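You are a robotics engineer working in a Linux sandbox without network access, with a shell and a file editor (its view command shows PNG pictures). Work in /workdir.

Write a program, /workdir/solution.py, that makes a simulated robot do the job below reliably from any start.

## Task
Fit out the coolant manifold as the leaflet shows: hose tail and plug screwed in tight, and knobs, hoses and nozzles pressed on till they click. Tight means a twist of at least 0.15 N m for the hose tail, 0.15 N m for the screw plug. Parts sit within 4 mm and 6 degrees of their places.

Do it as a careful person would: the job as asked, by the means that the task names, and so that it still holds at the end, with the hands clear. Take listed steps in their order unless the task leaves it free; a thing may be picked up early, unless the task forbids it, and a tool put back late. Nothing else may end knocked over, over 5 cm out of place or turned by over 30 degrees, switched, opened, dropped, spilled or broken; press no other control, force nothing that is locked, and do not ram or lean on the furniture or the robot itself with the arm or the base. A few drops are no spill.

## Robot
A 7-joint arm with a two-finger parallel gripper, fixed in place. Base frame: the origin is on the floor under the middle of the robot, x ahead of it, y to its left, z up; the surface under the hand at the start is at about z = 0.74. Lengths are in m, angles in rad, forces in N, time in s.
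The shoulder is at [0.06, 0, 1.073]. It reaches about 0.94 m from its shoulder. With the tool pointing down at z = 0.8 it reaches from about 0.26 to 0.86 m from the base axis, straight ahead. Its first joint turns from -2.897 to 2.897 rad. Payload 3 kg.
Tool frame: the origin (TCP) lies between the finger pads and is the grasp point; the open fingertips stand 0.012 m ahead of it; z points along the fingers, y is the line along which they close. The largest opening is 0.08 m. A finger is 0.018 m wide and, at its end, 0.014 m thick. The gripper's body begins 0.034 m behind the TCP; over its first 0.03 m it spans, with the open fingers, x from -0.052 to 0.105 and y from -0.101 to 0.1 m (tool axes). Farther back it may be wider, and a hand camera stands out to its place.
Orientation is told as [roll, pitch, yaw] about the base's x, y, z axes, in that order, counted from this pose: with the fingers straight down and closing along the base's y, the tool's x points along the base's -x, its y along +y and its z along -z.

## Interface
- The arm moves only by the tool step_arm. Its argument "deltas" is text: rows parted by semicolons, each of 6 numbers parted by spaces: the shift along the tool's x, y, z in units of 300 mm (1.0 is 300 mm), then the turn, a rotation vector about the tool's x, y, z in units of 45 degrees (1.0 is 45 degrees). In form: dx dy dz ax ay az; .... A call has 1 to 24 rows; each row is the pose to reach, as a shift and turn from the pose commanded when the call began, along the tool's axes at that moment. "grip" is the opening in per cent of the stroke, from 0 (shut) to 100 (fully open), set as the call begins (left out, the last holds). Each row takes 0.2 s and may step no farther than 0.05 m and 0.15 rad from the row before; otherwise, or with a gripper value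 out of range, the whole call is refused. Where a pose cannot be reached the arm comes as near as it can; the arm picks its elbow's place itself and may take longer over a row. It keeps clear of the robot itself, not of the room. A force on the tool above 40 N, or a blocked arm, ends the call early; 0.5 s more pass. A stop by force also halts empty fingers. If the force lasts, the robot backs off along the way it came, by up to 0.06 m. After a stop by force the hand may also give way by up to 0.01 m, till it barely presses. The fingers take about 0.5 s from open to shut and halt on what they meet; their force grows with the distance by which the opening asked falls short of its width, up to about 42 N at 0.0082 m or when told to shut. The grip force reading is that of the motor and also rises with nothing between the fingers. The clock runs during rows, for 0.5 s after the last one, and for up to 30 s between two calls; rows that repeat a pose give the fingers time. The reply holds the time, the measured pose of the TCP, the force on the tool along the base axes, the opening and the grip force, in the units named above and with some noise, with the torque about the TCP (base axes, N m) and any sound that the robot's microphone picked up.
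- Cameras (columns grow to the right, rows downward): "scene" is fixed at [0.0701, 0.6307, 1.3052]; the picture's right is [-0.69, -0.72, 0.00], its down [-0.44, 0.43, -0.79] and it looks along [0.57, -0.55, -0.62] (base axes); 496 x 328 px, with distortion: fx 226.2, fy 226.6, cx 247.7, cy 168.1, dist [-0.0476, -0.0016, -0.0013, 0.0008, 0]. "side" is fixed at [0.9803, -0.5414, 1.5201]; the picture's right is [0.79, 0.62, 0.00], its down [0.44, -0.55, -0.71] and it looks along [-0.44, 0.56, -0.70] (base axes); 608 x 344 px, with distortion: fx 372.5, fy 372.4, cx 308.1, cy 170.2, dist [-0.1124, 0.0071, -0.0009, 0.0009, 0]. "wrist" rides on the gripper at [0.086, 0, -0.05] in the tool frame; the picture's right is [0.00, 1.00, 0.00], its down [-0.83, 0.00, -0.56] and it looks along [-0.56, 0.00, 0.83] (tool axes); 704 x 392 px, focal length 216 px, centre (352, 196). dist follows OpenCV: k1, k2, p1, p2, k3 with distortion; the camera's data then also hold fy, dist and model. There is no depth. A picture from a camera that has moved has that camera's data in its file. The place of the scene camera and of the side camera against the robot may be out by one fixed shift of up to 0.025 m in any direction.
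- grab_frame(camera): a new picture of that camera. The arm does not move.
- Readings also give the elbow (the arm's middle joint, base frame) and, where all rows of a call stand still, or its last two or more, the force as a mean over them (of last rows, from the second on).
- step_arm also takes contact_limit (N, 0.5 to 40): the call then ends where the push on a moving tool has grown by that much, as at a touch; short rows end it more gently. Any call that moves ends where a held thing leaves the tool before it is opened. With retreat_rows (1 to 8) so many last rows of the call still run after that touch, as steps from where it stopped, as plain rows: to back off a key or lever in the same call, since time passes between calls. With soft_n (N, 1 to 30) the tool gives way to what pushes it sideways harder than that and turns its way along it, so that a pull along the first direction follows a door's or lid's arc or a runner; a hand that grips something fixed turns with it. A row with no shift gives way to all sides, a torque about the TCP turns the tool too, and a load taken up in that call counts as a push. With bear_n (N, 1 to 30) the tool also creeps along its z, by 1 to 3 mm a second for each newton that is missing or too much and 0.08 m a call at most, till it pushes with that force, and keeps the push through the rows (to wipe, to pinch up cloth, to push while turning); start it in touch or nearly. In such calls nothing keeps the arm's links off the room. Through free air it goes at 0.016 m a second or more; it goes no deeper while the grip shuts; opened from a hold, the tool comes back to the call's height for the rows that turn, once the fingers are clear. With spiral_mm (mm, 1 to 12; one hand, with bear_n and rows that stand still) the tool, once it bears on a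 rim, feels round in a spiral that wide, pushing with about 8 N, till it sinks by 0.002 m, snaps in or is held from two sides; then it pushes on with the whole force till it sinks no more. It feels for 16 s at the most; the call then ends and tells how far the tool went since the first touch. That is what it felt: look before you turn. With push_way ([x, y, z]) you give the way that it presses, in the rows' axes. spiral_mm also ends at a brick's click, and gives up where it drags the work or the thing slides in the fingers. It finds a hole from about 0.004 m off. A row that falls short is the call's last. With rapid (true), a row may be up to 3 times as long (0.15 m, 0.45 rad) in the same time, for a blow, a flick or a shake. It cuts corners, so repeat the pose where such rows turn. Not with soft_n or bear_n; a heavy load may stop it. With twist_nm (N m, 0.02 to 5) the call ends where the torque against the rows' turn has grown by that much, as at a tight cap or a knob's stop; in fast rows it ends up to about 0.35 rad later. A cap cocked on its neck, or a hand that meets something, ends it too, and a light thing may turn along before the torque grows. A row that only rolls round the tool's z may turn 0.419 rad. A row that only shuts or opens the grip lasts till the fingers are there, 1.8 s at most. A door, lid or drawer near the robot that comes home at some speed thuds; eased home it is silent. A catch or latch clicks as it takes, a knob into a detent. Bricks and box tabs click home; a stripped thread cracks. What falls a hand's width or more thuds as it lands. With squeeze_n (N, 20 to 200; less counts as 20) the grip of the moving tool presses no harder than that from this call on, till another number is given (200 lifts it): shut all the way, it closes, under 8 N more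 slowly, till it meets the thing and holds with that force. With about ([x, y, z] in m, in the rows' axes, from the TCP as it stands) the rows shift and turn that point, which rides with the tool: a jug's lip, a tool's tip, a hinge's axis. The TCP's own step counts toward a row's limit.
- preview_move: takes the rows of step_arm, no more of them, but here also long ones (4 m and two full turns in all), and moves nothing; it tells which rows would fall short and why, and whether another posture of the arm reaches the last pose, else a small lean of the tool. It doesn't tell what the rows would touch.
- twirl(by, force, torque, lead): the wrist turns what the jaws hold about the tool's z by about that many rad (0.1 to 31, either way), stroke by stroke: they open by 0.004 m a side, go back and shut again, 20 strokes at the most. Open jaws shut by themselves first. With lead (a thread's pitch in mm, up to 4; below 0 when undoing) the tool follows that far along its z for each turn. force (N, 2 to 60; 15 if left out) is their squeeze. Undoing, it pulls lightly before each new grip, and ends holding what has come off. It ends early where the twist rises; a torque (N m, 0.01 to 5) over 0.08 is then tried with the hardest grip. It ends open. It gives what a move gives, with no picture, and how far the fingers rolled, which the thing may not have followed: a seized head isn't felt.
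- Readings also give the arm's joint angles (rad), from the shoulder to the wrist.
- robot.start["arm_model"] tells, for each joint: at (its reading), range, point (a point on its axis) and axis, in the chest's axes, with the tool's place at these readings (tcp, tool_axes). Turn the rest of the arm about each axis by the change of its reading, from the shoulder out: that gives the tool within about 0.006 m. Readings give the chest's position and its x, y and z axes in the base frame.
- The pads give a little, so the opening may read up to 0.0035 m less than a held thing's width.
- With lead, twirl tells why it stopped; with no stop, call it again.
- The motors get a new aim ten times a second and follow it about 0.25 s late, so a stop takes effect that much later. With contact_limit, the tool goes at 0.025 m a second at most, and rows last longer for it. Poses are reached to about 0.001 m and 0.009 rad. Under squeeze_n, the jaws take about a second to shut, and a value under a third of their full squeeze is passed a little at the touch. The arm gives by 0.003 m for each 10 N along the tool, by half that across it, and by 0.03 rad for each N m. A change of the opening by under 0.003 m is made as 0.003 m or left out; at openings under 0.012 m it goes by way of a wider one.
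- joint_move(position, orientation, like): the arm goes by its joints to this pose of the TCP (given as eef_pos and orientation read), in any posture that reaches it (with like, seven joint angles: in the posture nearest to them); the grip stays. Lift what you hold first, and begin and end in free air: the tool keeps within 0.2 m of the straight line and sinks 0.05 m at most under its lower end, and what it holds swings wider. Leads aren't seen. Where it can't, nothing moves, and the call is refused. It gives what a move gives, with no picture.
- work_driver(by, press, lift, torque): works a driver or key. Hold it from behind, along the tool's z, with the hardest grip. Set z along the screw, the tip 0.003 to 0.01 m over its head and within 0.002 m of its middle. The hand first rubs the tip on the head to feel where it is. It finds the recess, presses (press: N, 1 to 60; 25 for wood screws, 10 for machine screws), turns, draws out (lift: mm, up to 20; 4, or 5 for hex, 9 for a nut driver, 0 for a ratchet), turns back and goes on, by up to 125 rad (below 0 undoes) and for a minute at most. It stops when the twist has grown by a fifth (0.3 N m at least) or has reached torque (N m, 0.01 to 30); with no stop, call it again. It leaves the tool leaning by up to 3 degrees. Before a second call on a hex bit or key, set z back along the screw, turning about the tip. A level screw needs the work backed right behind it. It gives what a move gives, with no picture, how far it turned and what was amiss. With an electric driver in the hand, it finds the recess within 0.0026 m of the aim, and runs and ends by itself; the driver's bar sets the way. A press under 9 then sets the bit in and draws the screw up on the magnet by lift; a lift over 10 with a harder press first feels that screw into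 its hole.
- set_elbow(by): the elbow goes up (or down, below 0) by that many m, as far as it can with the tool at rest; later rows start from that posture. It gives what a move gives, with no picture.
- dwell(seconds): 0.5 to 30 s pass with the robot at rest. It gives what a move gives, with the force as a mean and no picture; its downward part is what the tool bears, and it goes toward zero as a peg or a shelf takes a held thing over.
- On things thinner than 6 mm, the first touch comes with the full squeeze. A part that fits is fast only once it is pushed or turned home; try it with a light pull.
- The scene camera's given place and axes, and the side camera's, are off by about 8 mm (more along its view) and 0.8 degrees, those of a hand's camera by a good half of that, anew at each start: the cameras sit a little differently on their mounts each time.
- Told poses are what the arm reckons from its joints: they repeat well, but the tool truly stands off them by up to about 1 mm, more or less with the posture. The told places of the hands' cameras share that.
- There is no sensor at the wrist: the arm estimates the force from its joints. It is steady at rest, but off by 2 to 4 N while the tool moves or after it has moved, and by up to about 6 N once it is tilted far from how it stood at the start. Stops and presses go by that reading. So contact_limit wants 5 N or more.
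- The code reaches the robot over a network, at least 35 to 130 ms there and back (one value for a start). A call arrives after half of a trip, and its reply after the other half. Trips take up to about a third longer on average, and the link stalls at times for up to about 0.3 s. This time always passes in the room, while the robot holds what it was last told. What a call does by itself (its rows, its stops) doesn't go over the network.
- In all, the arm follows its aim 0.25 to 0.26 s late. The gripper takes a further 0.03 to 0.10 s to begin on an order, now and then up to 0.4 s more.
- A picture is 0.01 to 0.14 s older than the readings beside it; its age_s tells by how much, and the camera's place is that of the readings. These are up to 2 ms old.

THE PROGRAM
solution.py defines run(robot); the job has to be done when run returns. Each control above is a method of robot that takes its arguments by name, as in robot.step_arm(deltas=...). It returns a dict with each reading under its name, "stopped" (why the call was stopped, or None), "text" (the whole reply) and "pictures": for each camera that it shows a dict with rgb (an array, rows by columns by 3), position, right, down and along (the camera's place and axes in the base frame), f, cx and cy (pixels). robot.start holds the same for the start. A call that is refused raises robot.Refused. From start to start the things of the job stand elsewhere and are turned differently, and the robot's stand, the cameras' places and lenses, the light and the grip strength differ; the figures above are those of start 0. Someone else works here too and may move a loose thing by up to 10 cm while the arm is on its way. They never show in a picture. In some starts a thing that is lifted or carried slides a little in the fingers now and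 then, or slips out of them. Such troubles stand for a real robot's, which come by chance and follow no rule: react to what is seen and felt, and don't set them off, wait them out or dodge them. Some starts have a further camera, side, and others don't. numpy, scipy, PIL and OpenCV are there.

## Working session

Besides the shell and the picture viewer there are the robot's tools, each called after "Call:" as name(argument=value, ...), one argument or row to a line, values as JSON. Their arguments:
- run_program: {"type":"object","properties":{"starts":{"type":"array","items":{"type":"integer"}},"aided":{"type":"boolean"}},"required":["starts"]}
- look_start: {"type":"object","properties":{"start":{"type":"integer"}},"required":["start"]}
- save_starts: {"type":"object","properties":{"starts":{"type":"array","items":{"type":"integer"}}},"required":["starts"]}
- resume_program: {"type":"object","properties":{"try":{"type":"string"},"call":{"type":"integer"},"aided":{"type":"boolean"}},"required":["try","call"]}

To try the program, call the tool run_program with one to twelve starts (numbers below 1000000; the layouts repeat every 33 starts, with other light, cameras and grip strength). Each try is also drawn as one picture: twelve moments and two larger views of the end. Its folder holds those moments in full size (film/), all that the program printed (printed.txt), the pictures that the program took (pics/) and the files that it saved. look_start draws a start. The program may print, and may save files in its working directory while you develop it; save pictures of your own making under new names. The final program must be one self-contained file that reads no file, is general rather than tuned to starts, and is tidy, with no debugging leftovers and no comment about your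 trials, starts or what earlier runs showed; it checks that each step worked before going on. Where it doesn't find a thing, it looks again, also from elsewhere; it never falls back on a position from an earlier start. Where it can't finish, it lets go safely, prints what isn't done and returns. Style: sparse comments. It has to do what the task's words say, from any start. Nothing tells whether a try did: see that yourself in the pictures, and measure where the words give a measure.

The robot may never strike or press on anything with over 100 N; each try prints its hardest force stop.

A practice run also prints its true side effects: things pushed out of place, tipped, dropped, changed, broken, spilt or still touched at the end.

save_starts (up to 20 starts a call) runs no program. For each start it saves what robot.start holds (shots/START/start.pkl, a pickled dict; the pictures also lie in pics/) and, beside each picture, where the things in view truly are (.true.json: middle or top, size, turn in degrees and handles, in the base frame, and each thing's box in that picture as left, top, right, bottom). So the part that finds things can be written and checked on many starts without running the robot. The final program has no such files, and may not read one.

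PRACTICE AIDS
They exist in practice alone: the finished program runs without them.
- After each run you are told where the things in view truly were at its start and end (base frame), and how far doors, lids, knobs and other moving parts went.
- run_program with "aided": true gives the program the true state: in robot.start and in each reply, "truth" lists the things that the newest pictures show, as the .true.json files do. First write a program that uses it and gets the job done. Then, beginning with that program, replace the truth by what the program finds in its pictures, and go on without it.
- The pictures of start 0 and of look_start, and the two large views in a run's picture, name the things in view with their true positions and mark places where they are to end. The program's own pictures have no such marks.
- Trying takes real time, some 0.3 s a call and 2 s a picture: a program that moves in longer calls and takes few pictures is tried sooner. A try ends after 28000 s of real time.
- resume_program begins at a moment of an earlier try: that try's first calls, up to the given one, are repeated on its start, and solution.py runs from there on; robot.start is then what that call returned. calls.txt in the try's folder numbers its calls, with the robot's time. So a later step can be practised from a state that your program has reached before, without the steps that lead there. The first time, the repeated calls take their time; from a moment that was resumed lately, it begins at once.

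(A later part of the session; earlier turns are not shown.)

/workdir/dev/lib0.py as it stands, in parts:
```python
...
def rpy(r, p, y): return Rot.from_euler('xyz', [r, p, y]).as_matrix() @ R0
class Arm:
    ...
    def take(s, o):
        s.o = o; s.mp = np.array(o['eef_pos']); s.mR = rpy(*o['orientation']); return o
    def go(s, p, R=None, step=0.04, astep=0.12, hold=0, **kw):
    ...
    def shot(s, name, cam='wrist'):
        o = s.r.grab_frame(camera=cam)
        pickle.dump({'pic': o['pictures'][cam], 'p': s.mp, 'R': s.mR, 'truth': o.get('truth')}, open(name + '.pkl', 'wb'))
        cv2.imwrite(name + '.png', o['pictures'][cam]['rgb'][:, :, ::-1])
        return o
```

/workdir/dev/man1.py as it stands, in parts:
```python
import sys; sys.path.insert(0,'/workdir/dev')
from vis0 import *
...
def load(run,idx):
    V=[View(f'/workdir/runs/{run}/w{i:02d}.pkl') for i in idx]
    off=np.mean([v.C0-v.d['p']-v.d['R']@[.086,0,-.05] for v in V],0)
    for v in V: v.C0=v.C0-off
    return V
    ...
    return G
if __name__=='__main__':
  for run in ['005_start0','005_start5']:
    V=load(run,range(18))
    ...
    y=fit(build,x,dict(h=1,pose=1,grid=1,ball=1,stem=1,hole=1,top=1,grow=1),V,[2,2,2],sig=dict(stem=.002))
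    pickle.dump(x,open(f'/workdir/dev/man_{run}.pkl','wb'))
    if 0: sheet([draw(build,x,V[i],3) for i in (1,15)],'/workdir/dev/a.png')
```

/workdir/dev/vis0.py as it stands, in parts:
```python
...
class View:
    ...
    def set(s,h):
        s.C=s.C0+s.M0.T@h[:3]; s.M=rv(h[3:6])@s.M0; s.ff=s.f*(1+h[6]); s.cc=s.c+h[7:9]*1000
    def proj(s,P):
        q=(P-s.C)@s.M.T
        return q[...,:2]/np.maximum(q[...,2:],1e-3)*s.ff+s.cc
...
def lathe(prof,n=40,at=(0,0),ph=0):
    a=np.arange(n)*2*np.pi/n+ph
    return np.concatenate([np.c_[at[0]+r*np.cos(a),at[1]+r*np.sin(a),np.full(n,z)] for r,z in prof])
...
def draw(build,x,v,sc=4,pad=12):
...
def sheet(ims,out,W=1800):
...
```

```bash
cd /workdir; cat > dev/prof.py <<'E'
import sys; sys.path.insert(0,'/workdir/dev')
from man1 import *
def getv(run,i):
    V=load(run,range(45)) if run not in _c else _c[run]
    _c[run]=V; h=pickle.load(open(f'/workdir/dev/man_{run}.pkl','rb'))['h']; V[i].set(h); return V[i]
_c={}
def rect(v,o,ax,z0,z1,w,sc=8,u=None):
    o=np.array(o);ax=np.array(ax,float)
    if u is None: u=np.cross(o-v.C,ax); u/=np.linalg.norm(u)
    zz=np.arange(z1*sc,z0*sc,-1)/sc; xx=np.arange(-w*sc,w*sc)/sc
    P=o+(zz[:,None,None]*ax+xx[None,:,None]*np.array(u))/1000
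    im=cv2.remap(np.clip(v.img*1.4,0,255),v.proj(P).astype(np.float32),None,cv2.INTER_CUBIC).clip(0,255).astype(np.uint8)[:,:,::-1].copy()
    for z in range(z0,z1):
        if z%5==0:
            y=(z1-z)*sc; im[min(y,len(im)-1),::4]=(255,255,255)
            if z%10==0: cv2.putText(im,str(z),(0,y),0,.4,(0,255,255))
    for x in range(-w,w):
        if x%5==0: im[::4,(x+w)*sc]=(255,255,255)
    return im
if __name__=='__main__':
    r='005_start0'; Z=[0,0,1]
    ims=[rect(getv(r,22),[.7054,.3005,.764],Z,95,160,18),rect(getv(r,19),[.7054,.3005,.764],Z,40,105,18),rect(getv(r,20),[.7054,.3655,.764],Z,-5,60,18),rect(getv(r,21),[.66,.2425,.764],Z,-5,60,18),
      rect(getv(r,19),[.6314,.3005,.764],Z,-5,60,28),rect(getv(r,20),[.6314,.3655,.764],Z,-5,55,32),rect(getv(r,34),[.6314,-.3645,.764],Z,-8,30,20),rect(getv(r,35),[.5594,-.4135,.74],Z,-8,30,20),rect(getv('005_start5',35),[.5454,-.361,.74],Z,-8,30,20),rect(getv(r,30),[.6314,.3005,.764],Z,-5,55,20)]
    sheet(ims,'/workdir/dev/a.png')
E
python3 dev/prof.py
```

```text
(no output)
```

View /workdir/dev/a.png

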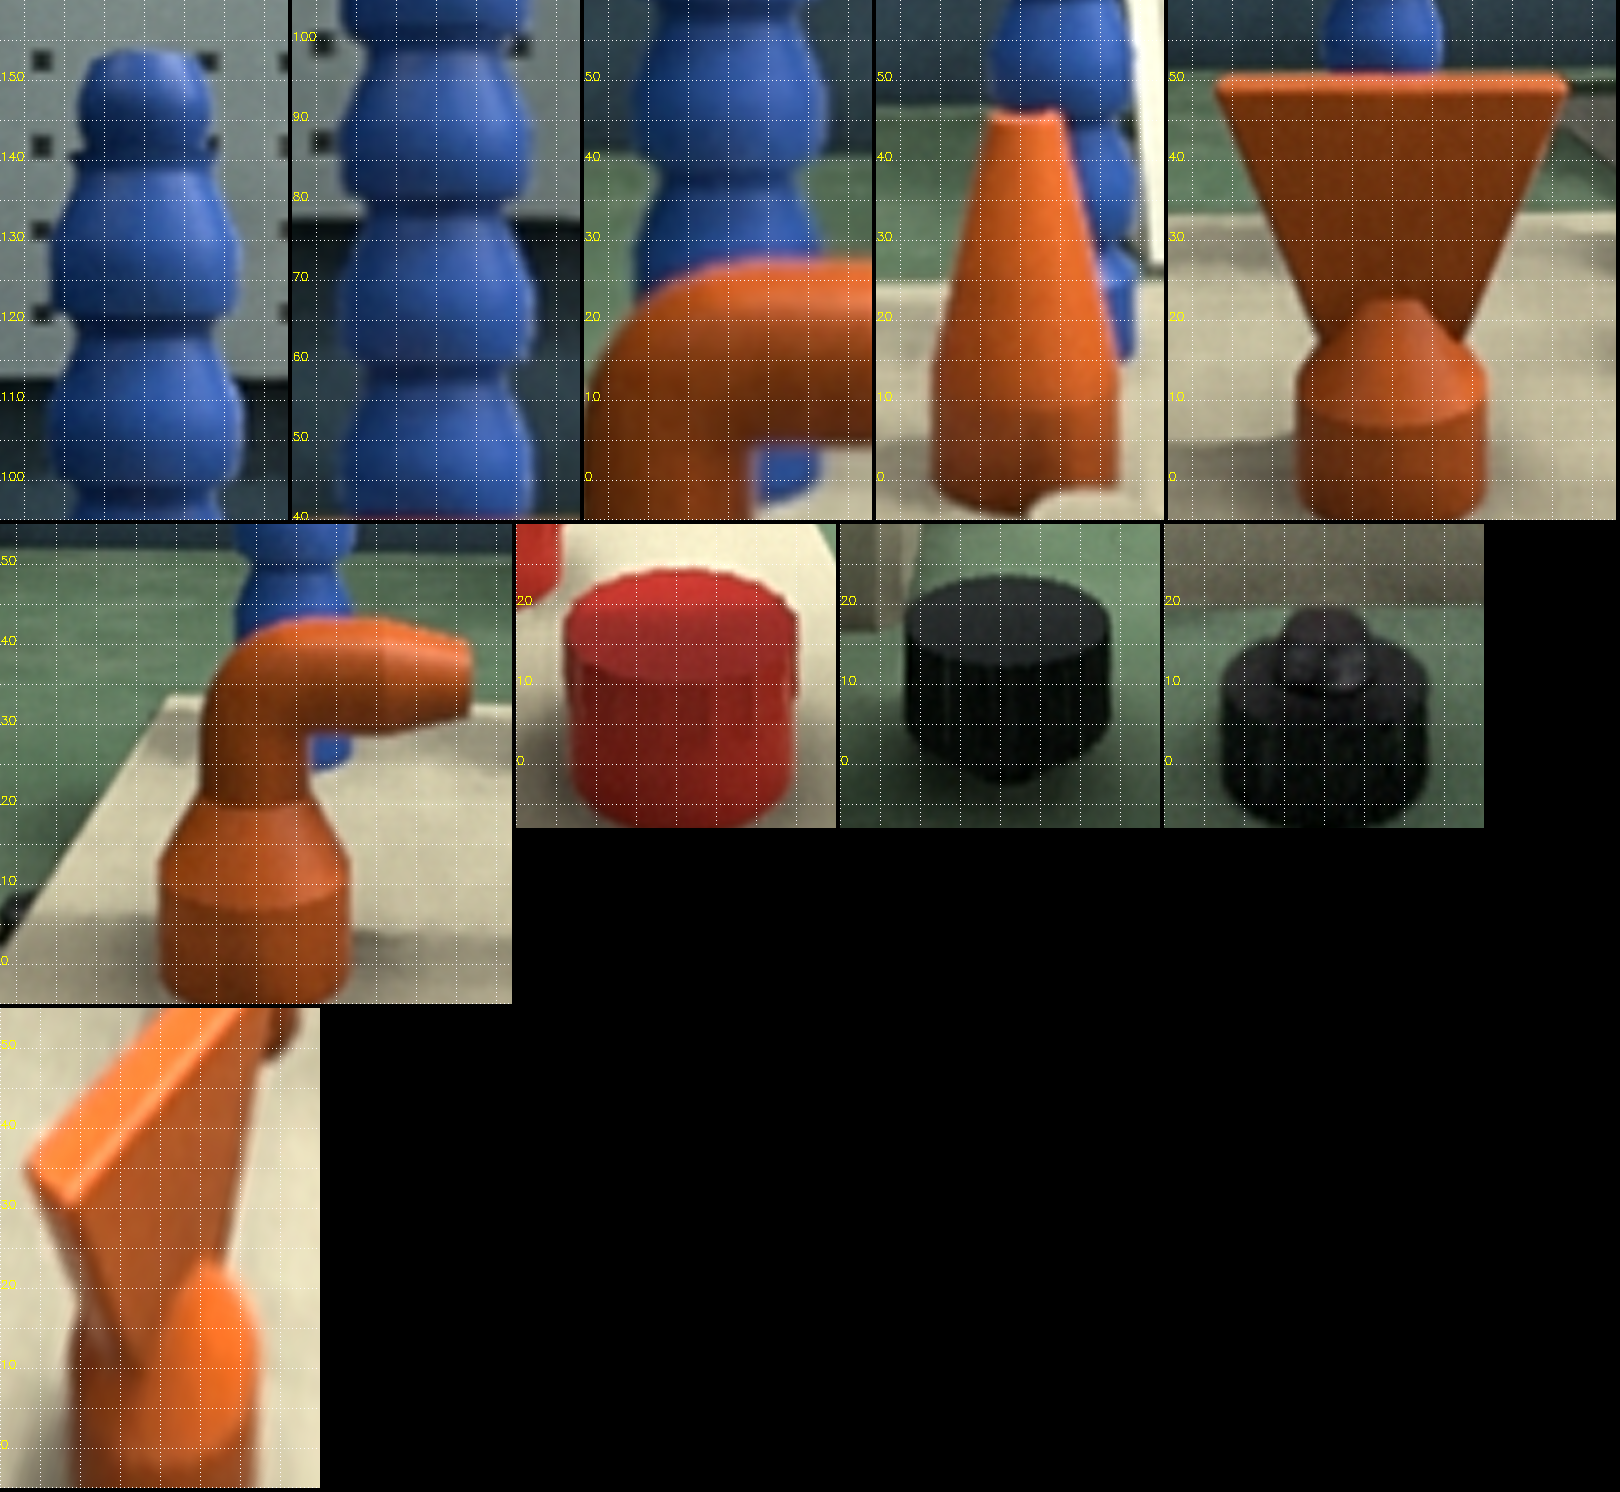

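```bash
cd /workdir; cat > dev/parts1.py <<'E'
import sys; sys.path.insert(0,'/workdir/dev')
from prof import *
def hose(x,n):
    r0,z0,r1,z1=x['hb']; b=x['bead']; br,bz,bt=x['hball']; L=.032+n*.02
    P=[lathe([(r0,0),(r0,z0),(r1,z1)],32)]
    for k in range(n+0):
        P.append(lathe([(b[i],.02*(k+1)+z) for i,z in enumerate([-.001,.002,.005,.008,.011,.015,.019])],32))
    P.append(lathe([(br*np.cos(a),L+bz+br*np.sin(a)) for a in np.linspace(-.7,np.arcsin(min((bt-bz)/br,.99)),8)],32))
    return P
def rnd(x):
    a=x['rnd']; return [lathe([(a[0],0),(a[0],a[1]),(a[2],a[3])],32)]
def flat(x):
    a=x['flat']; return [lathe([(a[0],0),(a[0],a[1]),(a[2],a[3])],32), np.array([[sx*t,sy*w,z] for sx in(-1,1) for sy in(-1,1) for t,w,z in[(a[4],a[5],.014),(a[6],a[7],a[8])]])]
def bent(x):
    a=x['bent']; P=[lathe([(a[0],0),(a[0],a[1]),(a[2],a[3])],32)]; r,zc,Rb,l1,l2,r2=a[4:]
    t=np.arange(20)*np.pi/10
    def ring(ang,ext,r):
        c=np.array([0,-Rb+Rb*np.cos(ang),zc-Rb+Rb*np.sin(ang)]); d=np.array([0,-np.sin(ang),np.cos(ang)]); u=np.array([0,np.cos(ang),np.sin(ang)])
        return c+d*ext+r*(np.cos(t)[:,None]*u+np.sin(t)[:,None]*[1,0,0])
    R=[ring(0,a[3]-.003-zc+Rb,r)]+[ring(g,0,r) for g in np.linspace(0,np.pi/2,5)]
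    P+=[np.r_[R[i],R[i+1]] for i in range(5)]+[np.r_[R[-1],ring(np.pi/2,l1-Rb,r),ring(np.pi/2,l2-Rb,r2)]]
    return P
def knob(x):
    a=x['knob']; return [lathe([(a[0],0),(a[0],a[1])],32),lathe([(a[2],a[3]),(a[2],a[1])],32)]
def plug(x):
    a=x['plug']; return [lathe([(a[0],a[1]),(a[0],a[2])],32),lathe([(a[3],0),(a[4],.002),(a[4],a[1])],32)]
def tail(x):
    a=x['tail']; return [lathe([(a[0],a[1]),(a[0],a[2])],6),lathe([(a[3],0),(a[4],.002),(a[4],a[1])],32),lathe([(a[5],a[2]),(a[6],a[7]-.006),(a[8],a[7])],32)]
def put(P,p,R=np.eye(3)): return [V@R.T+p for V in P]
def b_tray(x):
    z=x['z'][0]
    B=sum([put(hose(x,n),[*x[k],z]) for k,n in (('s',2),('m',4),('l',6))],[])
    O=put(rnd(x),[*x['r'],z])+put(flat(x),[*x['f'][:2],z],rz(x['f'][2]))+put(bent(x),[*x['b'][:2],z],rz(x['b'][2]))
    return [(B+O,range(len(B)),'blue'),(O+B,range(len(O)),'orange')]
X=dict(hb=[.012,.012,.009,.018],bead=[.0088,.0108,.0118,.012,.0116,.0103,.0085],hball=[.0084,-.0055,.001],rnd=[.012,.012,.004,.045],flat=[.012,.012,.005,.024,.003,.008,.003,.022,.05],bent=[.012,.012,.007,.022,.007,.036,.009,.017,.027,.0045],knob=[.014,.018,.015,.011],plug=[.013,.006,.018,.005,.006],tail=[.0144,.006,.018,.007,.008,.006,.006,.046,.005])
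if __name__=='__main__':
  for run in ['005_start0','005_start5']:
    h=pickle.load(open(f'/workdir/dev/man_{run}.pkl','rb'))['h']; s0=run[-1]=='0'
    V=[getv(run,i) for i in range(18,32)]
    x=dict(X,h=h,z=[.764],s=[.705,.235],m=[.705,.365],l=[.705,.3],r=[.66,.242] if s0 else [.65,.234],f=[.631,.3,0],b=[.631,.365,0])
    pos=dict(z=1,s=1,m=1,l=1,r=1,f=1,b=1)
    x=fit(b_tray,x,pos,V,[5,3,2],verbose=False)
    x=fit(b_tray,x,dict(pos,hb=1,bead=1,hball=1,rnd=1,flat=1,bent=1),V,[3,2,2,2],sig={k:.001 for k in X})
    if s0: ims=[draw(b_tray,x,V[i],3) for i in (1,9)]
    def b_knob(x): return [(sum([put(knob(x),[*x['k'][2*i:2*i+2],x['z'][0]]) for i in range(3)],[]),None,'red')]
    V=[getv(run,i) for i in (32,33,34,38)]
    x=dict(X,h=h,z=[.764],k=[.655,-.25,.681,-.331,.631,-.365] if s0 else [.692,-.262,.689,-.339,.631,-.365])
    x=fit(b_knob,x,dict(z=1,k=1),V,[5,3,2],verbose=False); x=fit(b_knob,x,dict(z=1,k=1,knob=1),V,[2,2,2],sig={k:.001 for k in X})
    if s0: ims+=[draw(b_knob,x,V[1],3)]
    def b_plug(x): return [(put(plug(x),x['p'],np.eye(3) if s0 else np.diag([1,-1,-1])),None,'black')]
    V=[getv(run,i) for i in (35,36,37,33,34)]
    x=dict(X,h=h,p=[.559,-.414,.74] if s0 else [.546,-.361,.758])
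    x=fit(b_plug,x,dict(p=1),V,[5,3,2],verbose=False); x=fit(b_plug,x,dict(p=1,plug=1),V,[2,2,2],sig={k:.001 for k in X})
    ims+=[draw(b_plug,x,V[0],4)]
    V=[getv(run,i) for i in (40,42,44,39,41,43)]
    best=None
    def b_tail(x):
        R=rz(x['a'][0])@rv([0,x['a'][1],0])@rz(x['a'][2]); return [(put(tail(x),x['p']-R[:,2]*.023,R),None,'warm')]
    x=dict(X,h=h,p=[.774,-.011,.751] if s0 else [.726,-.068,.751],a=[np.radians(-126+270 if s0 else 130+270),np.radians(102),np.pi/6])
    x=fit(b_tail,x,dict(p=1,a=1),V,[10,7,5,3,2],sig=dict(a=.3)); x=fit(b_tail,x,dict(p=1,a=1,tail=1),V,[2,2,2],sig=dict({k:.001 for k in X},a=.3))
    ims+=[draw(b_tail,x,V[i],4) for i in (0,1)]
  sheet(ims,'/workdir/dev/a.png')
E
time python3 dev/parts1.py
```

```text
n 10710 med 0.264 in 0.92
  z [764.42]
  s [706.13, 235.33]
  m [706.19, 365.73]
  l [706.19, 300.48]
  r [660.91, 241.97]
  f [631.06, 300.48, 0.99]
  b [630.94, 365.75, -6.42]
  hb [11.64, 12.4, 8.94, 17.97]
  bead [10.17, 11.7, 11.82, 11.9, 11.09, 10.3, 7.96]
  hball [8.47, -6.28, 0.1]
  rnd [11.67, 12.24, 4.37, 45.23]
  flat [11.81, 12.46, 5.09, 24.05, 3.2, 7.14, 3.31, 21.43, 49.46]
  bent [11.86, 12.28, 6.84, 21.91, 6.88, 36.06, 8.16, 16.74, 26.19, 4.36]
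n 1055 med 0.2 in 1.0
  z [765.13]
  k [655.3, -249.71, 681.61, -331.06, 631.27, -364.99]
  knob [13.61, 17.23, 14.52, 10.8]
n 270 med 0.239 in 0.94
  p [559.84, -414.17, 740.36]
  plug [12.87, 6.01, 17.99, 5.0, 6.0]
n 666 med 0.539 in 0.65
  p [775.39, -10.27, 751.34]
  a [2499.86, 1799.92, 45.41]
n 675 med 0.425 in 0.68
  p [775.3, -10.34, 751.52]
  a [2507.74, 1780.09, 8.22]
  tail [14.5, 6.19, 17.67, 6.8, 7.83, 6.11, 6.11, 46.21, 5.18]
n 10360 med 0.211 in 0.93
  z [764.13]
  s [705.01, 234.93]
  m [705.22, 364.96]
  l [705.19, 299.9]
  r [649.56, 234.23]
  f [630.2, 299.99, 0.01]
  b [630.13, 364.93, -5.41]
  hb [11.56, 12.47, 8.87, 17.94]
  bead [10.52, 11.62, 11.76, 11.8, 10.86, 10.3, 7.92]
  hball [8.46, -6.9, 0.23]
  rnd [11.66, 12.34, 4.37, 44.24]
  flat [11.67, 12.41, 5.01, 24.0, 3.17, 7.04, 3.38, 21.22, 49.17]
  bent [11.65, 12.44, 6.82, 21.91, 6.82, 35.96, 8.19, 16.68, 26.01, 4.3]
n 878 med 0.169 in 0.98
  z [764.67]
  k [691.04, -261.53, 688.72, -339.03, 629.75, -364.73]
  knob [13.43, 17.14, 14.24, 10.84]
n 233 med 0.236 in 0.94
  p [545.32, -361.04, 757.61]
  plug [12.81, 6.31, 17.86, 5.06, 5.98]
n 485 med 0.715 in 0.64
  p [725.65, -67.43, 750.4]
  a [6998.07, 1753.87, 789.38]
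n 479 med 0.398 in 0.78
  p [725.21, -67.53, 750.96]
  a [6990.18, 1777.21, 1017.07]
  tail [14.14, 6.07, 17.57, 6.78, 7.99, 5.87, 5.85, 46.12, 5.21]
real	0m14.117s
user	0m14.143s
sys	0m0.922s
```

View /workdir/dev/a.png

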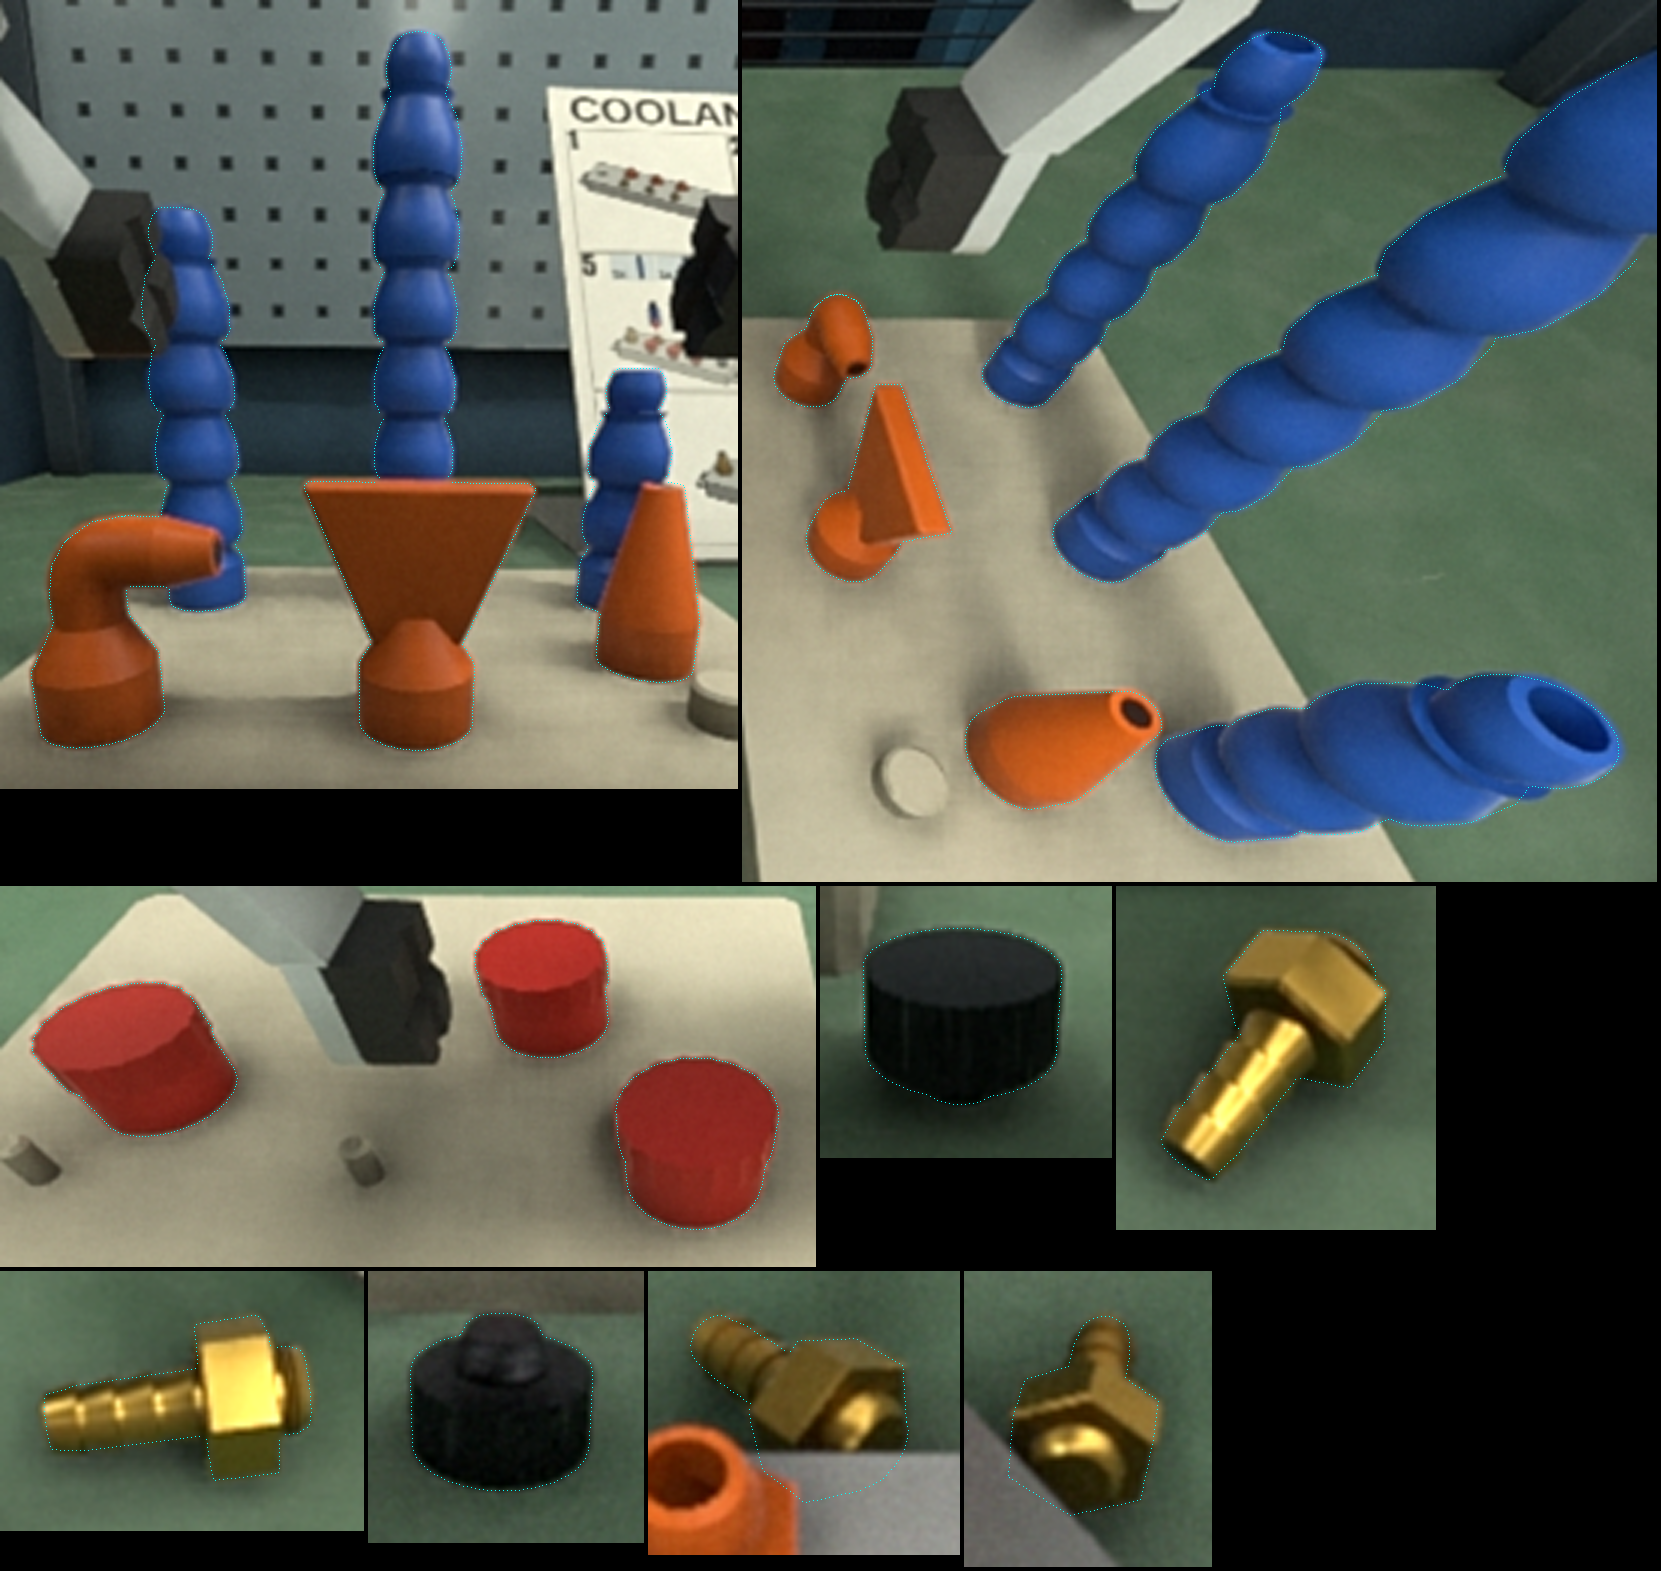

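```bash
cd /workdir; cat >> dev/lib0.py <<'E'
def say(tag, o):
    t = [l for l in o['text'].split('\n') if l.split(':')[0] not in ('time_s','eef_pos','orientation','ft_force','ft_torque','finger_gap','grip_force','joint angles','elbow','chest position','chest axes',"joints allow a turn about the tool's z of")]
    extra = {k: v for k, v in o.items() if k not in ('stopped','text','time_s','eef_pos','orientation','ft_force','ft_torque','finger_gap','grip_force','joint angles','elbow','chest position','chest axes',"joints allow a turn about the tool's z of",'truth','pictures')}
    print(tag, o['time_s'], o['eef_pos'], o['orientation'], 'F', o['ft_force'], 'T', o['ft_torque'], 'gap', o['finger_gap'], o['grip_force'], extra or '', t or '')
    return o
def still(a, n, **kw):
    return a.take(a.r.step_arm(deltas='; '.join(['0 0 0 0 0 0'] * n), **kw))
def tr(a, name):
    o = a.r.grab_frame(camera='wrist')
    print('   truth', [(t['centre'], t['yaw'], t['tilt']) for t in o['truth'] if t['name'] == name])
E
cat dev/lib0.py > solution.py; cat >> solution.py <<'E'
def run(robot):
    a = Arm(robot)
    M = np.array([.65864, .00049, .7721]); R = rpy(0,0,0)
    def pick(p, R, g, up=.06, **kw):
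        a.go(np.add(p,[0,0,up]), R, grip=g); a.go(np.add(p,[0,0,.005]), R, step=.02); a.go(p, R, hold=2)
        say('grip', still(a, 5, grip=0, **kw))
        say('lift', a.go(np.add(p,[0,0,up]), R, step=.02))
    def over(p, R):
        a.go(np.add(p,[0,0,.04]), R); a.go(p, R, step=.02, hold=1); return say('over', a.go(p, R, hold=2))
    # plug
    a.go([.55,-.3,.9],R)
    pick([.55984,-.41417,.7605], R, 60, .09)
    h = M + [0,-.112,0]
    over(h+[0,0,.0205+.003], R); a.shot('plug_over')
    say('bear', still(a, 12, bear_n=6)); tr(a,'screw plug')
    say('spiral', still(a, 4, bear_n=10, spiral_mm=3)); tr(a,'screw plug')
    for i in range(3):
        o=say('twirl', a.take(robot.twirl(by=12, force=20, torque=0.25, lead=1.5))); tr(a,'screw plug')
    a.shot('plug_done')
    a.go(a.mp+[0,0,.06], a.mR, grip=70); a.go(a.mp,R)
    # knob
    a.go([.655,-.25,.86],R)
    pick([.6553,-.2497,.764+.016], R, 60, .07)
    s = M + [-.021,-.055,0]
    over(s+[0,0,.018+.016+.003], R); a.shot('knob_over')
    say('bear', still(a, 12, bear_n=6)); tr(a,'tap knob')
    say('bear', still(a, 12, bear_n=15)); 
    say('bear', still(a, 12, bear_n=30)); tr(a,'tap knob')
    say('open', still(a, 3, grip=55))
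    a.go(a.mp+[0,0,.06]); tr(a,'tap knob')
    # short hose
    a.go([.6,0,1.0],R); R2=rpy(0,0,np.pi/2); a.go([.706,.2353,1.0],R2)
    pick([.7061,.2353,.764+.072-.022], R2, 60, .05); a.shot('hose_held')
    b = M + [.020,.055,0]
    a.go([.68,.1,.9],R2)
    over(b+[0,0,.020+.050+.003], R2); a.shot('hose_over')
    say('bear', still(a, 12, bear_n=6)); tr(a,'short hose')
    say('bear', still(a, 12, bear_n=15)); 
    say('bear', still(a, 12, bear_n=30)); tr(a,'short hose')
    say('open', still(a, 3, grip=55))
    a.go(a.mp+[0,0,.06]); tr(a,'short hose')
E
```

```text
(no output)
```

Call:
run_program(
  starts=[0],
  aided=true,
)

```text
start 0: the program ran to its end; ended at 216 s after 62 calls; force stops 1, the hardest at 40 N; side effects: none; picture: runs/006_start0/film.png
truly, at the start (base frame, m): hose tail middle [0.774, -0.011, 0.751], turned -126.0 degrees; screw plug middle [0.559, -0.414, 0.749], turned 88.0 degrees; tap knob middle [0.655, -0.25, 0.773], turned -91.0 degrees; tap knob middle [0.681, -0.331, 0.773], turned -89.0 degrees; tap knob middle [0.631, -0.365, 0.773], turned -90.0 degrees; short hose middle [0.705, 0.235, 0.8], turned -90.0 degrees; medium hose middle [0.705, 0.365, 0.82], turned -90.0 degrees; long hose middle [0.705, 0.3, 0.84], turned -90.0 degrees; round nozzle middle [0.66, 0.242, 0.787], turned -101.0 degrees; flat nozzle middle [0.631, 0.3, 0.789], turned -90.0 degrees; bent nozzle middle [0.631, 0.358, 0.786], turned -90.0 degrees
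truly, at the end (base frame, m): hose tail middle [0.774, -0.011, 0.751], turned -126.0 degrees; screw plug middle [0.658, -0.112, 0.775], turned 94.0 degrees; tap knob middle [0.637, -0.055, 0.79], turned -93.0 degrees; tap knob middle [0.681, -0.331, 0.773], turned -89.0 degrees; tap knob middle [0.631, -0.365, 0.773], turned -90.0 degrees; short hose middle [0.678, 0.055, 0.816], turned -90.0 degrees; medium hose middle [0.705, 0.365, 0.82], turned -90.0 degrees; long hose middle [0.705, 0.3, 0.84], turned -90.0 degrees; round nozzle middle [0.66, 0.242, 0.787], turned -101.0 degrees; flat nozzle middle [0.631, 0.3, 0.789], turned -90.0 degrees; bent nozzle middle [0.631, 0.358, 0.786], turned -90.0 degrees; leaflet middle [0.932, 0.003, 0.873], turned -86.0 degrees
0.0442
grip_force: 0.0
joint angles: [-0.103, 0.442, 0.009, 2.098, -0.012, 0.614, -0.08]
elbow: [0.2688, -0.0211, 1.3229]
joints allow a turn
   truth [([0.637, -0.055, 0.79], -93.0, 0), ([0.681, -0.331, 0.773], -89.0, 0), ([0.631, -0.365, 0.773], -90.0, 0)]
SHORT [0.706  0.2353 1.    ] [0.7051 0.2363 1.0021] time_s: 193.9
eef_pos: [0.7051, 0.2363, 1.0021]
orientation: [-0.003, -0.007, 1.576]
ft_force: [-1.0, -1.2, -0.5]
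ft_torque: [0.13, -0.1, -0.03]
finger_gap: 0.0442
grip_force: 0.1
joint angles: [0.099, 0.501, 0.305, 1.571, -0.159, 1.089, -1.133]
elbow: [0.2769, 0.047, 1.312]
joints allow a turn abou
grip 199.4 [0.7054, 0.2353, 0.8141] [-0.003, 0.0, 1.567] F [-1.1, -1.5, 1.5] T [0.25, -0.11, 0.05] gap 0.0225 42.1 {'mean force': [-1.21, -1.47, 1.13]} ['mean force: [-1.21, -1.47, 1.13]']
lift 200.6 [0.7066, 0.2348, 0.863] [0.007, 0.0, 1.567] F [-1.0, -1.3, -0.6] T [0.14, -0.11, 0.06] gap 0.0225 42.3  
over 205.8 [0.6782, 0.056, 0.8451] [0.002, 0.003, 1.565] F [-2.1, -1.5, 0.4] T [0.13, -0.28, 0.11] gap 0.0225 42.2 {'mean force': [-2.08, -1.45, 0.26]} ['mean force: [-2.08, -1.45, 0.26]']
bear 208.8 [0.679, 0.0554, 0.8313] [0.002, 0.003, 1.565] F [-3.1, -1.1, 5.9] T [-0.03, 0.06, 0.09] gap 0.0225 41.6 {'mean force': [-2.28, -1.09, 3.23]} ['mean force: [-2.28, -1.09, 3.23]']
   truth [([0.678, 0.055, 0.817], -90.0, 0)]
bear 211.9 [0.6791, 0.0555, 0.8312] [0.002, 0.005, 1.565] F [-5.7, -2.6, 15.4] T [-0.06, 0.17, 0.09] gap 0.0225 42.5 {'mean force': [-5.25, -2.56, 14.36]} ['mean force: [-5.25, -2.56, 14.36]']
bear 213.2 [0.6784, 0.0552, 0.8297] [0.0, 0.003, 1.565] F [-7.7, -3.3, 3.6] T [0.19, -0.32, 0.06] gap 0.0225 41.7 {'mean force': [-9.56, -3.1, 25.02], 'heard': 'snap', 'stops so far': '1, the hardest at 40 N', 'stopped in row 4': 'the force on the tool passed its limit at 40 N (the readings are from after the stop); the commanded pose is now the measured one'} ['mean force: [-9.56, -3.1, 25.02]', 'heard: snap', 'stops so far: 1, the hardest at 40 N', 'stopped in row 4: the force on the tool passed its limit at 40 N (the readings are from after the stop); the commanded pose is now the measured one']
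   truth [([0.678, 0.055, 0.816], -90.0, 0)]
open 215.1 [0.6783, 0.0552, 0.8297] [0.0, 0.003, 1.565] F [-0.6, -0.1, -0.5] T [0.0, -0.01, 0.06] gap 0.0445 0.1 {'mean force': [-0.67, -0.22, -0.29], 'stops so far': '1, the hardest at 40 N'} ['mean force: [-0.67, -0.22, -0.29]', 'stops so far: 1, the hardest at 40 N']
   truth [([0.678, 0.055, 0.816], -90.0, 0)]
```

```bash
cd /workdir; cat $(ls -d runs/* | tail -1)/printed.txt
```

```text
grip 8.5 [0.5601, -0.4136, 0.7601] [0.0, 0.0, 0.004] F [-0.5, -1.2, -0.9] T [0.18, -0.03, 0.07] gap 0.0245 42.7 {'mean force': [-0.55, -1.2, -0.87]} ['mean force: [-0.55, -1.2, -0.87]']
lift 10.1 [0.5596, -0.4135, 0.8505] [-0.007, 0.004, -0.005] F [-0.3, -0.5, -0.2] T [0.01, -0.06, 0.08] gap 0.0245 42.3  
over 14.8 [0.6587, -0.1111, 0.7961] [0.002, -0.002, -0.002] F [0.2, -0.6, 0.3] T [0.12, -0.02, 0.05] gap 0.0245 42.2 {'mean force': [0.25, -0.7, 0.3]} ['mean force: [0.25, -0.7, 0.3]']
bear 17.9 [0.6583, -0.1116, 0.7907] [0.003, -0.002, -0.004] F [-1.8, -0.4, 5.1] T [0.2, 0.01, 0.06] gap 0.0248 41.5 {'mean force': [-1.51, -0.43, 4.36]} ['mean force: [-1.51, -0.43, 4.36]']
   truth [([0.658, -0.112, 0.78], 86.0, 0)]
spiral 23.6 [0.6583, -0.1115, 0.7907] [0.0, -0.005, 0.0] F [0.5, -0.8, 0.1] T [0.18, 0.01, 0.01] gap 0.0248 42.1 {'mean force': [-0.97, -0.75, 7.7], 'the tool went since the first touch': [0.0, 0.0001, 0.0], 'stopped in row 4': 'it sank and bears again, or is held from two sides; the commanded pose is now the measured one'} ['mean force: [-0.97, -0.75, 7.7]', 'the tool went since the first touch: [0.0, 0.0001, 0.0]', 'stopped in row 4: it sank and bears again, or is held from two sides; the commanded pose is now the measured one']
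   truth [([0.658, -0.112, 0.78], 86.0, 0)]
twirl 74.3 [0.6584, -0.1119, 0.788] [-0.012, -0.012, 0.566] F [-0.5, -1.5, 0.9] T [0.08, -0.11, 0.06] gap 0.039 0.1 {'mean force': [-0.55, -1.36, 0.87], 'fingers rolled': 12.008, 'strokes': 6} ['mean force: [-0.55, -1.36, 0.87]', 'fingers rolled: 12.008', 'strokes: 6']
   truth [([0.658, -0.112, 0.778], 119.0, 0)]
twirl 115.9 [0.6582, -0.1117, 0.7855] [0.014, 0.002, -2.02] F [-0.4, -0.1, -0.4] T [0.11, -0.08, 0.11] gap 0.039 0.1 {'mean force': [-0.26, -0.16, -0.39], 'fingers rolled': 12.008, 'strokes': 5} ['mean force: [-0.26, -0.16, -0.39]', 'fingers rolled: 12.008', 'strokes: 5']
   truth [([0.658, -0.112, 0.775], 150.0, 0)]
twirl 160.7 [0.6586, -0.1116, 0.7863] [-0.014, -0.005, 0.962] F [-0.5, -1.7, 0.2] T [0.2, -0.14, 0.01] gap 0.08 0.1 {'mean force': [-0.66, -1.64, 0.15], 'fingers rolled': 1.012, 'strokes': 3} ['mean force: [-0.66, -1.64, 0.15]', 'fingers rolled: 1.012', 'strokes: 3', 'stopped: the twist at the wrist rose to the torque asked for']
   truth [([0.658, -0.112, 0.775], 94.0, 0)]
grip 170.7 [0.6548, -0.2495, 0.78] [-0.002, 0.0, 0.005] F [-0.7, -1.0, -0.6] T [0.02, -0.07, 0.04] gap 0.0283 42.0 {'mean force': [-0.9, -0.91, -0.35]} ['mean force: [-0.9, -0.91, -0.35]']
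lift 172.1 [0.6546, -0.2492, 0.8493] [-0.002, 0.0, 0.005] F [-1.7, -0.1, -0.1] T [-0.04, -0.15, 0.07] gap 0.0283 42.2  
over 176.3 [0.6373, -0.0552, 0.8096] [0.002, -0.002, -0.004] F [-1.4, -1.2, 0.4] T [0.13, -0.14, 0.13] gap 0.0283 42.1 {'mean force': [-1.26, -1.13, 0.51]} ['mean force: [-1.26, -1.13, 0.51]']
bear 179.4 [0.6373, -0.0549, 0.8031] [0.002, 0.0, 0.005] F [-2.8, -1.3, 5.8] T [0.14, -0.15, 0.16] gap 0.0283 41.7 {'mean force': [-2.6, -1.48, 4.72]} ['mean force: [-2.6, -1.48, 4.72]']
   truth [([0.637, -0.055, 0.797], -91.0, 1), ([0.681, -0.331, 0.773], -89.0, 0), ([0.631, -0.365, 0.773], -90.0, 0)]
bear 182.4 [0.6381, -0.0545, 0.7982] [0.002, -0.007, 0.007] F [-6.3, 0.9, 16.2] T [0.14, -0.2, 0.08] gap 0.0283 41.8 {'mean force': [-4.94, 0.06, 12.9]} ['mean force: [-4.94, 0.06, 12.9]']
bear 185.4 [0.638, -0.0545, 0.7979] [0.002, -0.012, 0.007] F [-12.2, 1.4, 29.4] T [0.16, -0.26, 0.08] gap 0.0283 41.9 {'mean force': [-12.12, 1.42, 29.1]} ['mean force: [-12.12, 1.42, 29.1]']
   truth [([0.638, -0.055, 0.792], -92.0, 5), ([0.681, -0.331, 0.773], -89.0, 0), ([0.631, -0.365, 0.773], -90.0, 0)]
open 187.8 [0.638, -0.0545, 0.7975] [0.002, -0.012, 0.007] F [-0.8, -1.4, 0.6] T [0.12, -0.23, 0.1] gap 0.0442 0.1 {'mean force': [-0.72, -1.38, 0.77]} ['mean force: [-0.72, -1.38, 0.77]']
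SHORT [ 0.638  -0.0545  0.8575] [ 0.6377 -0.0544  0.8451] time_s: 188.8
eef_pos: [0.6377, -0.0544, 0.8451]
orientation: [-0.002, 0.014, -0.004]
ft_force: [-0.4, -0.6, -1.0]
ft_torque: [0.08, -0.12, -0.05]
finger_gap: 0.0442
grip_force: 0.0
joint angles: [-0.103, 0.442, 0.009, 2.098, -0.012, 0.614, -0.08]
elbow: [0.2688, -0.0211, 1.3229]
joints allow a turn
   truth [([0.637, -0.055, 0.79], -93.0, 0), ([0.681, -0.331, 0.773], -89.0, 0), ([0.631, -0.365, 0.773], -90.0, 0)]
SHORT [0.706  0.2353 1.    ] [0.7051 0.2363 1.0021] time_s: 193.9
eef_pos: [0.7051, 0.2363, 1.0021]
orientation: [-0.003, -0.007, 1.576]
ft_force: [-1.0, -1.2, -0.5]
ft_torque: [0.13, -0.1, -0.03]
finger_gap: 0.0442
grip_force: 0.1
joint angles: [0.099, 0.501, 0.305, 1.571, -0.159, 1.089, -1.133]
elbow: [0.2769, 0.047, 1.312]
joints allow a turn abou
grip 199.4 [0.7054, 0.2353, 0.8141] [-0.003, 0.0, 1.567] F [-1.1, -1.5, 1.5] T [0.25, -0.11, 0.05] gap 0.0225 42.1 {'mean force': [-1.21, -1.47, 1.13]} ['mean force: [-1.21, -1.47, 1.13]']
lift 200.6 [0.7066, 0.2348, 0.863] [0.007, 0.0, 1.567] F [-1.0, -1.3, -0.6] T [0.14, -0.11, 0.06] gap 0.0225 42.3  
over 205.8 [0.6782, 0.056, 0.8451] [0.002, 0.003, 1.565] F [-2.1, -1.5, 0.4] T [0.13, -0.28, 0.11] gap 0.0225 42.2 {'mean force': [-2.08, -1.45, 0.26]} ['mean force: [-2.08, -1.45, 0.26]']
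bear 208.8 [0.679, 0.0554, 0.8313] [0.002, 0.003, 1.565] F [-3.1, -1.1, 5.9] T [-0.03, 0.06, 0.09] gap 0.0225 41.6 {'mean force': [-2.28, -1.09, 3.23]} ['mean force: [-2.28, -1.09, 3.23]']
   truth [([0.678, 0.055, 0.817], -90.0, 0)]
bear 211.9 [0.6791, 0.0555, 0.8312] [0.002, 0.005, 1.565] F [-5.7, -2.6, 15.4] T [-0.06, 0.17, 0.09] gap 0.0225 42.5 {'mean force': [-5.25, -2.56, 14.36]} ['mean force: [-5.25, -2.56, 14.36]']
bear 213.2 [0.6784, 0.0552, 0.8297] [0.0, 0.003, 1.565] F [-7.7, -3.3, 3.6] T [0.19, -0.32, 0.06] gap 0.0225 41.7 {'mean force': [-9.56, -3.1, 25.02], 'heard': 'snap', 'stops so far': '1, the hardest at 40 N', 'stopped in row 4': 'the force on the tool passed its limit at 40 N (the readings are from after the stop); the commanded pose is now the measured one'} ['mean force: [-9.56, -3.1, 25.02]', 'heard: snap', 'stops so far: 1, the hardest at 40 N', 'stopped in row 4: the force on the tool passed its limit at 40 N (the readings are from after the stop); the commanded pose is now the measured one']
   truth [([0.678, 0.055, 0.816], -90.0, 0)]
open 215.1 [0.6783, 0.0552, 0.8297] [0.0, 0.003, 1.565] F [-0.6, -0.1, -0.5] T [0.0, -0.01, 0.06] gap 0.0445 0.1 {'mean force': [-0.67, -0.22, -0.29], 'stops so far': '1, the hardest at 40 N'} ['mean force: [-0.67, -0.22, -0.29]', 'stops so far: 1, the hardest at 40 N']
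   truth [([0.678, 0.055, 0.816], -90.0, 0)]
```

```bash
cd /workdir; tail -2 runs/006_start0/calls.txt; cat dev/lib0.py > solution.py; cat >> solution.py <<'E'
import json
def run(robot):
    a = Arm(robot)
    M = np.array([.65864, .00049, .7721]); R = rpy(0,0,0)
    top = M+[.02,.055,.080]
    a.go([.66,0,.93]); a.go([.66,0,.93],R,grip=100)
    for x,y in [(-.065,0),(-.055,0),(-.045,0),(-.035,0),(-.025,0),(-.045,.03),(-.045,-.03),(-.04,.06),(-.04,-.06),(-.03,-.09),(.03,0),(.04,0),(.05,0),(.065,0),(.08,0),(.095,0),(.11,0),(.08,.025),(.08,.04),(.08,-.025),(.08,-.04),(.045,.04),(.045,-.04)]:
        Rr = rpy(0,0,np.pi/2) if 0 else R
        p = top - Rr@[x,y,0]
        a.go([p[0],p[1],.88],Rr); a.go([p[0],p[1],.825],Rr,hold=1)
        o=a.go([p[0],p[1],.788 if x>0.05 or x<-.04 and abs(y)<.04 else .795],Rr,step=.002,contact_limit=5)
        print('probe',x,y,round(top[2]-o['eef_pos'][2],4),bool(o['stopped']), o['ft_torque'])
        a.go([p[0],p[1],.88],Rr)
    h=M+[0,-.112,.0145]
    a.go(h+[0,0,.09],R,grip=55); a.go(h,R,step=.02); a.go(h,R,hold=2)
    o=still(a,5,grip=0); say('grip',o); log=[]
    cur=np.zeros(6)
    def rec(o): log.append(dict(cmd=cur.tolist(),p=o['eef_pos'],o=o['orientation'],F=o['mean force'],T=o['ft_torque'],q=o['joint angles']))
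    rec(o)
    for d in [(0,0,.004,0,0,0),(0,0,0,0,0,0),(.0015,0,0,0,0,0),(-.0015,0,0,0,0,0),(0,0,0,0,0,0),(0,.002,0,0,0,0),(0,-.002,0,0,0,0),(0,0,0,0,0,0),(0,0,.007,0,0,0),(.002,0,.007,0,0,0),(0,0,-.003,0,0,0),(0,0,0,0,0,0)]:
        r=(np.array(d)-cur); cur=np.array(d,float); row=' '.join('%.6f'%v for v in np.r_[r[:3]/.3,r[3:]/.785])
        o=a.take(robot.step_arm(deltas=';'.join([row]*6))); rec(o); print(log[-1], o['stopped'])
    json.dump(log,open('comp.json','w'))
    for tq in [.3,.45,.6,.8,1.1]:
        say('twirl %g'%tq, a.take(robot.twirl(by=1.5, force=20, torque=tq, lead=1.25))); tr(a,'screw plug')
E
```

```text
61 216.1 s step_arm
62 216.1 s grab_frame
```

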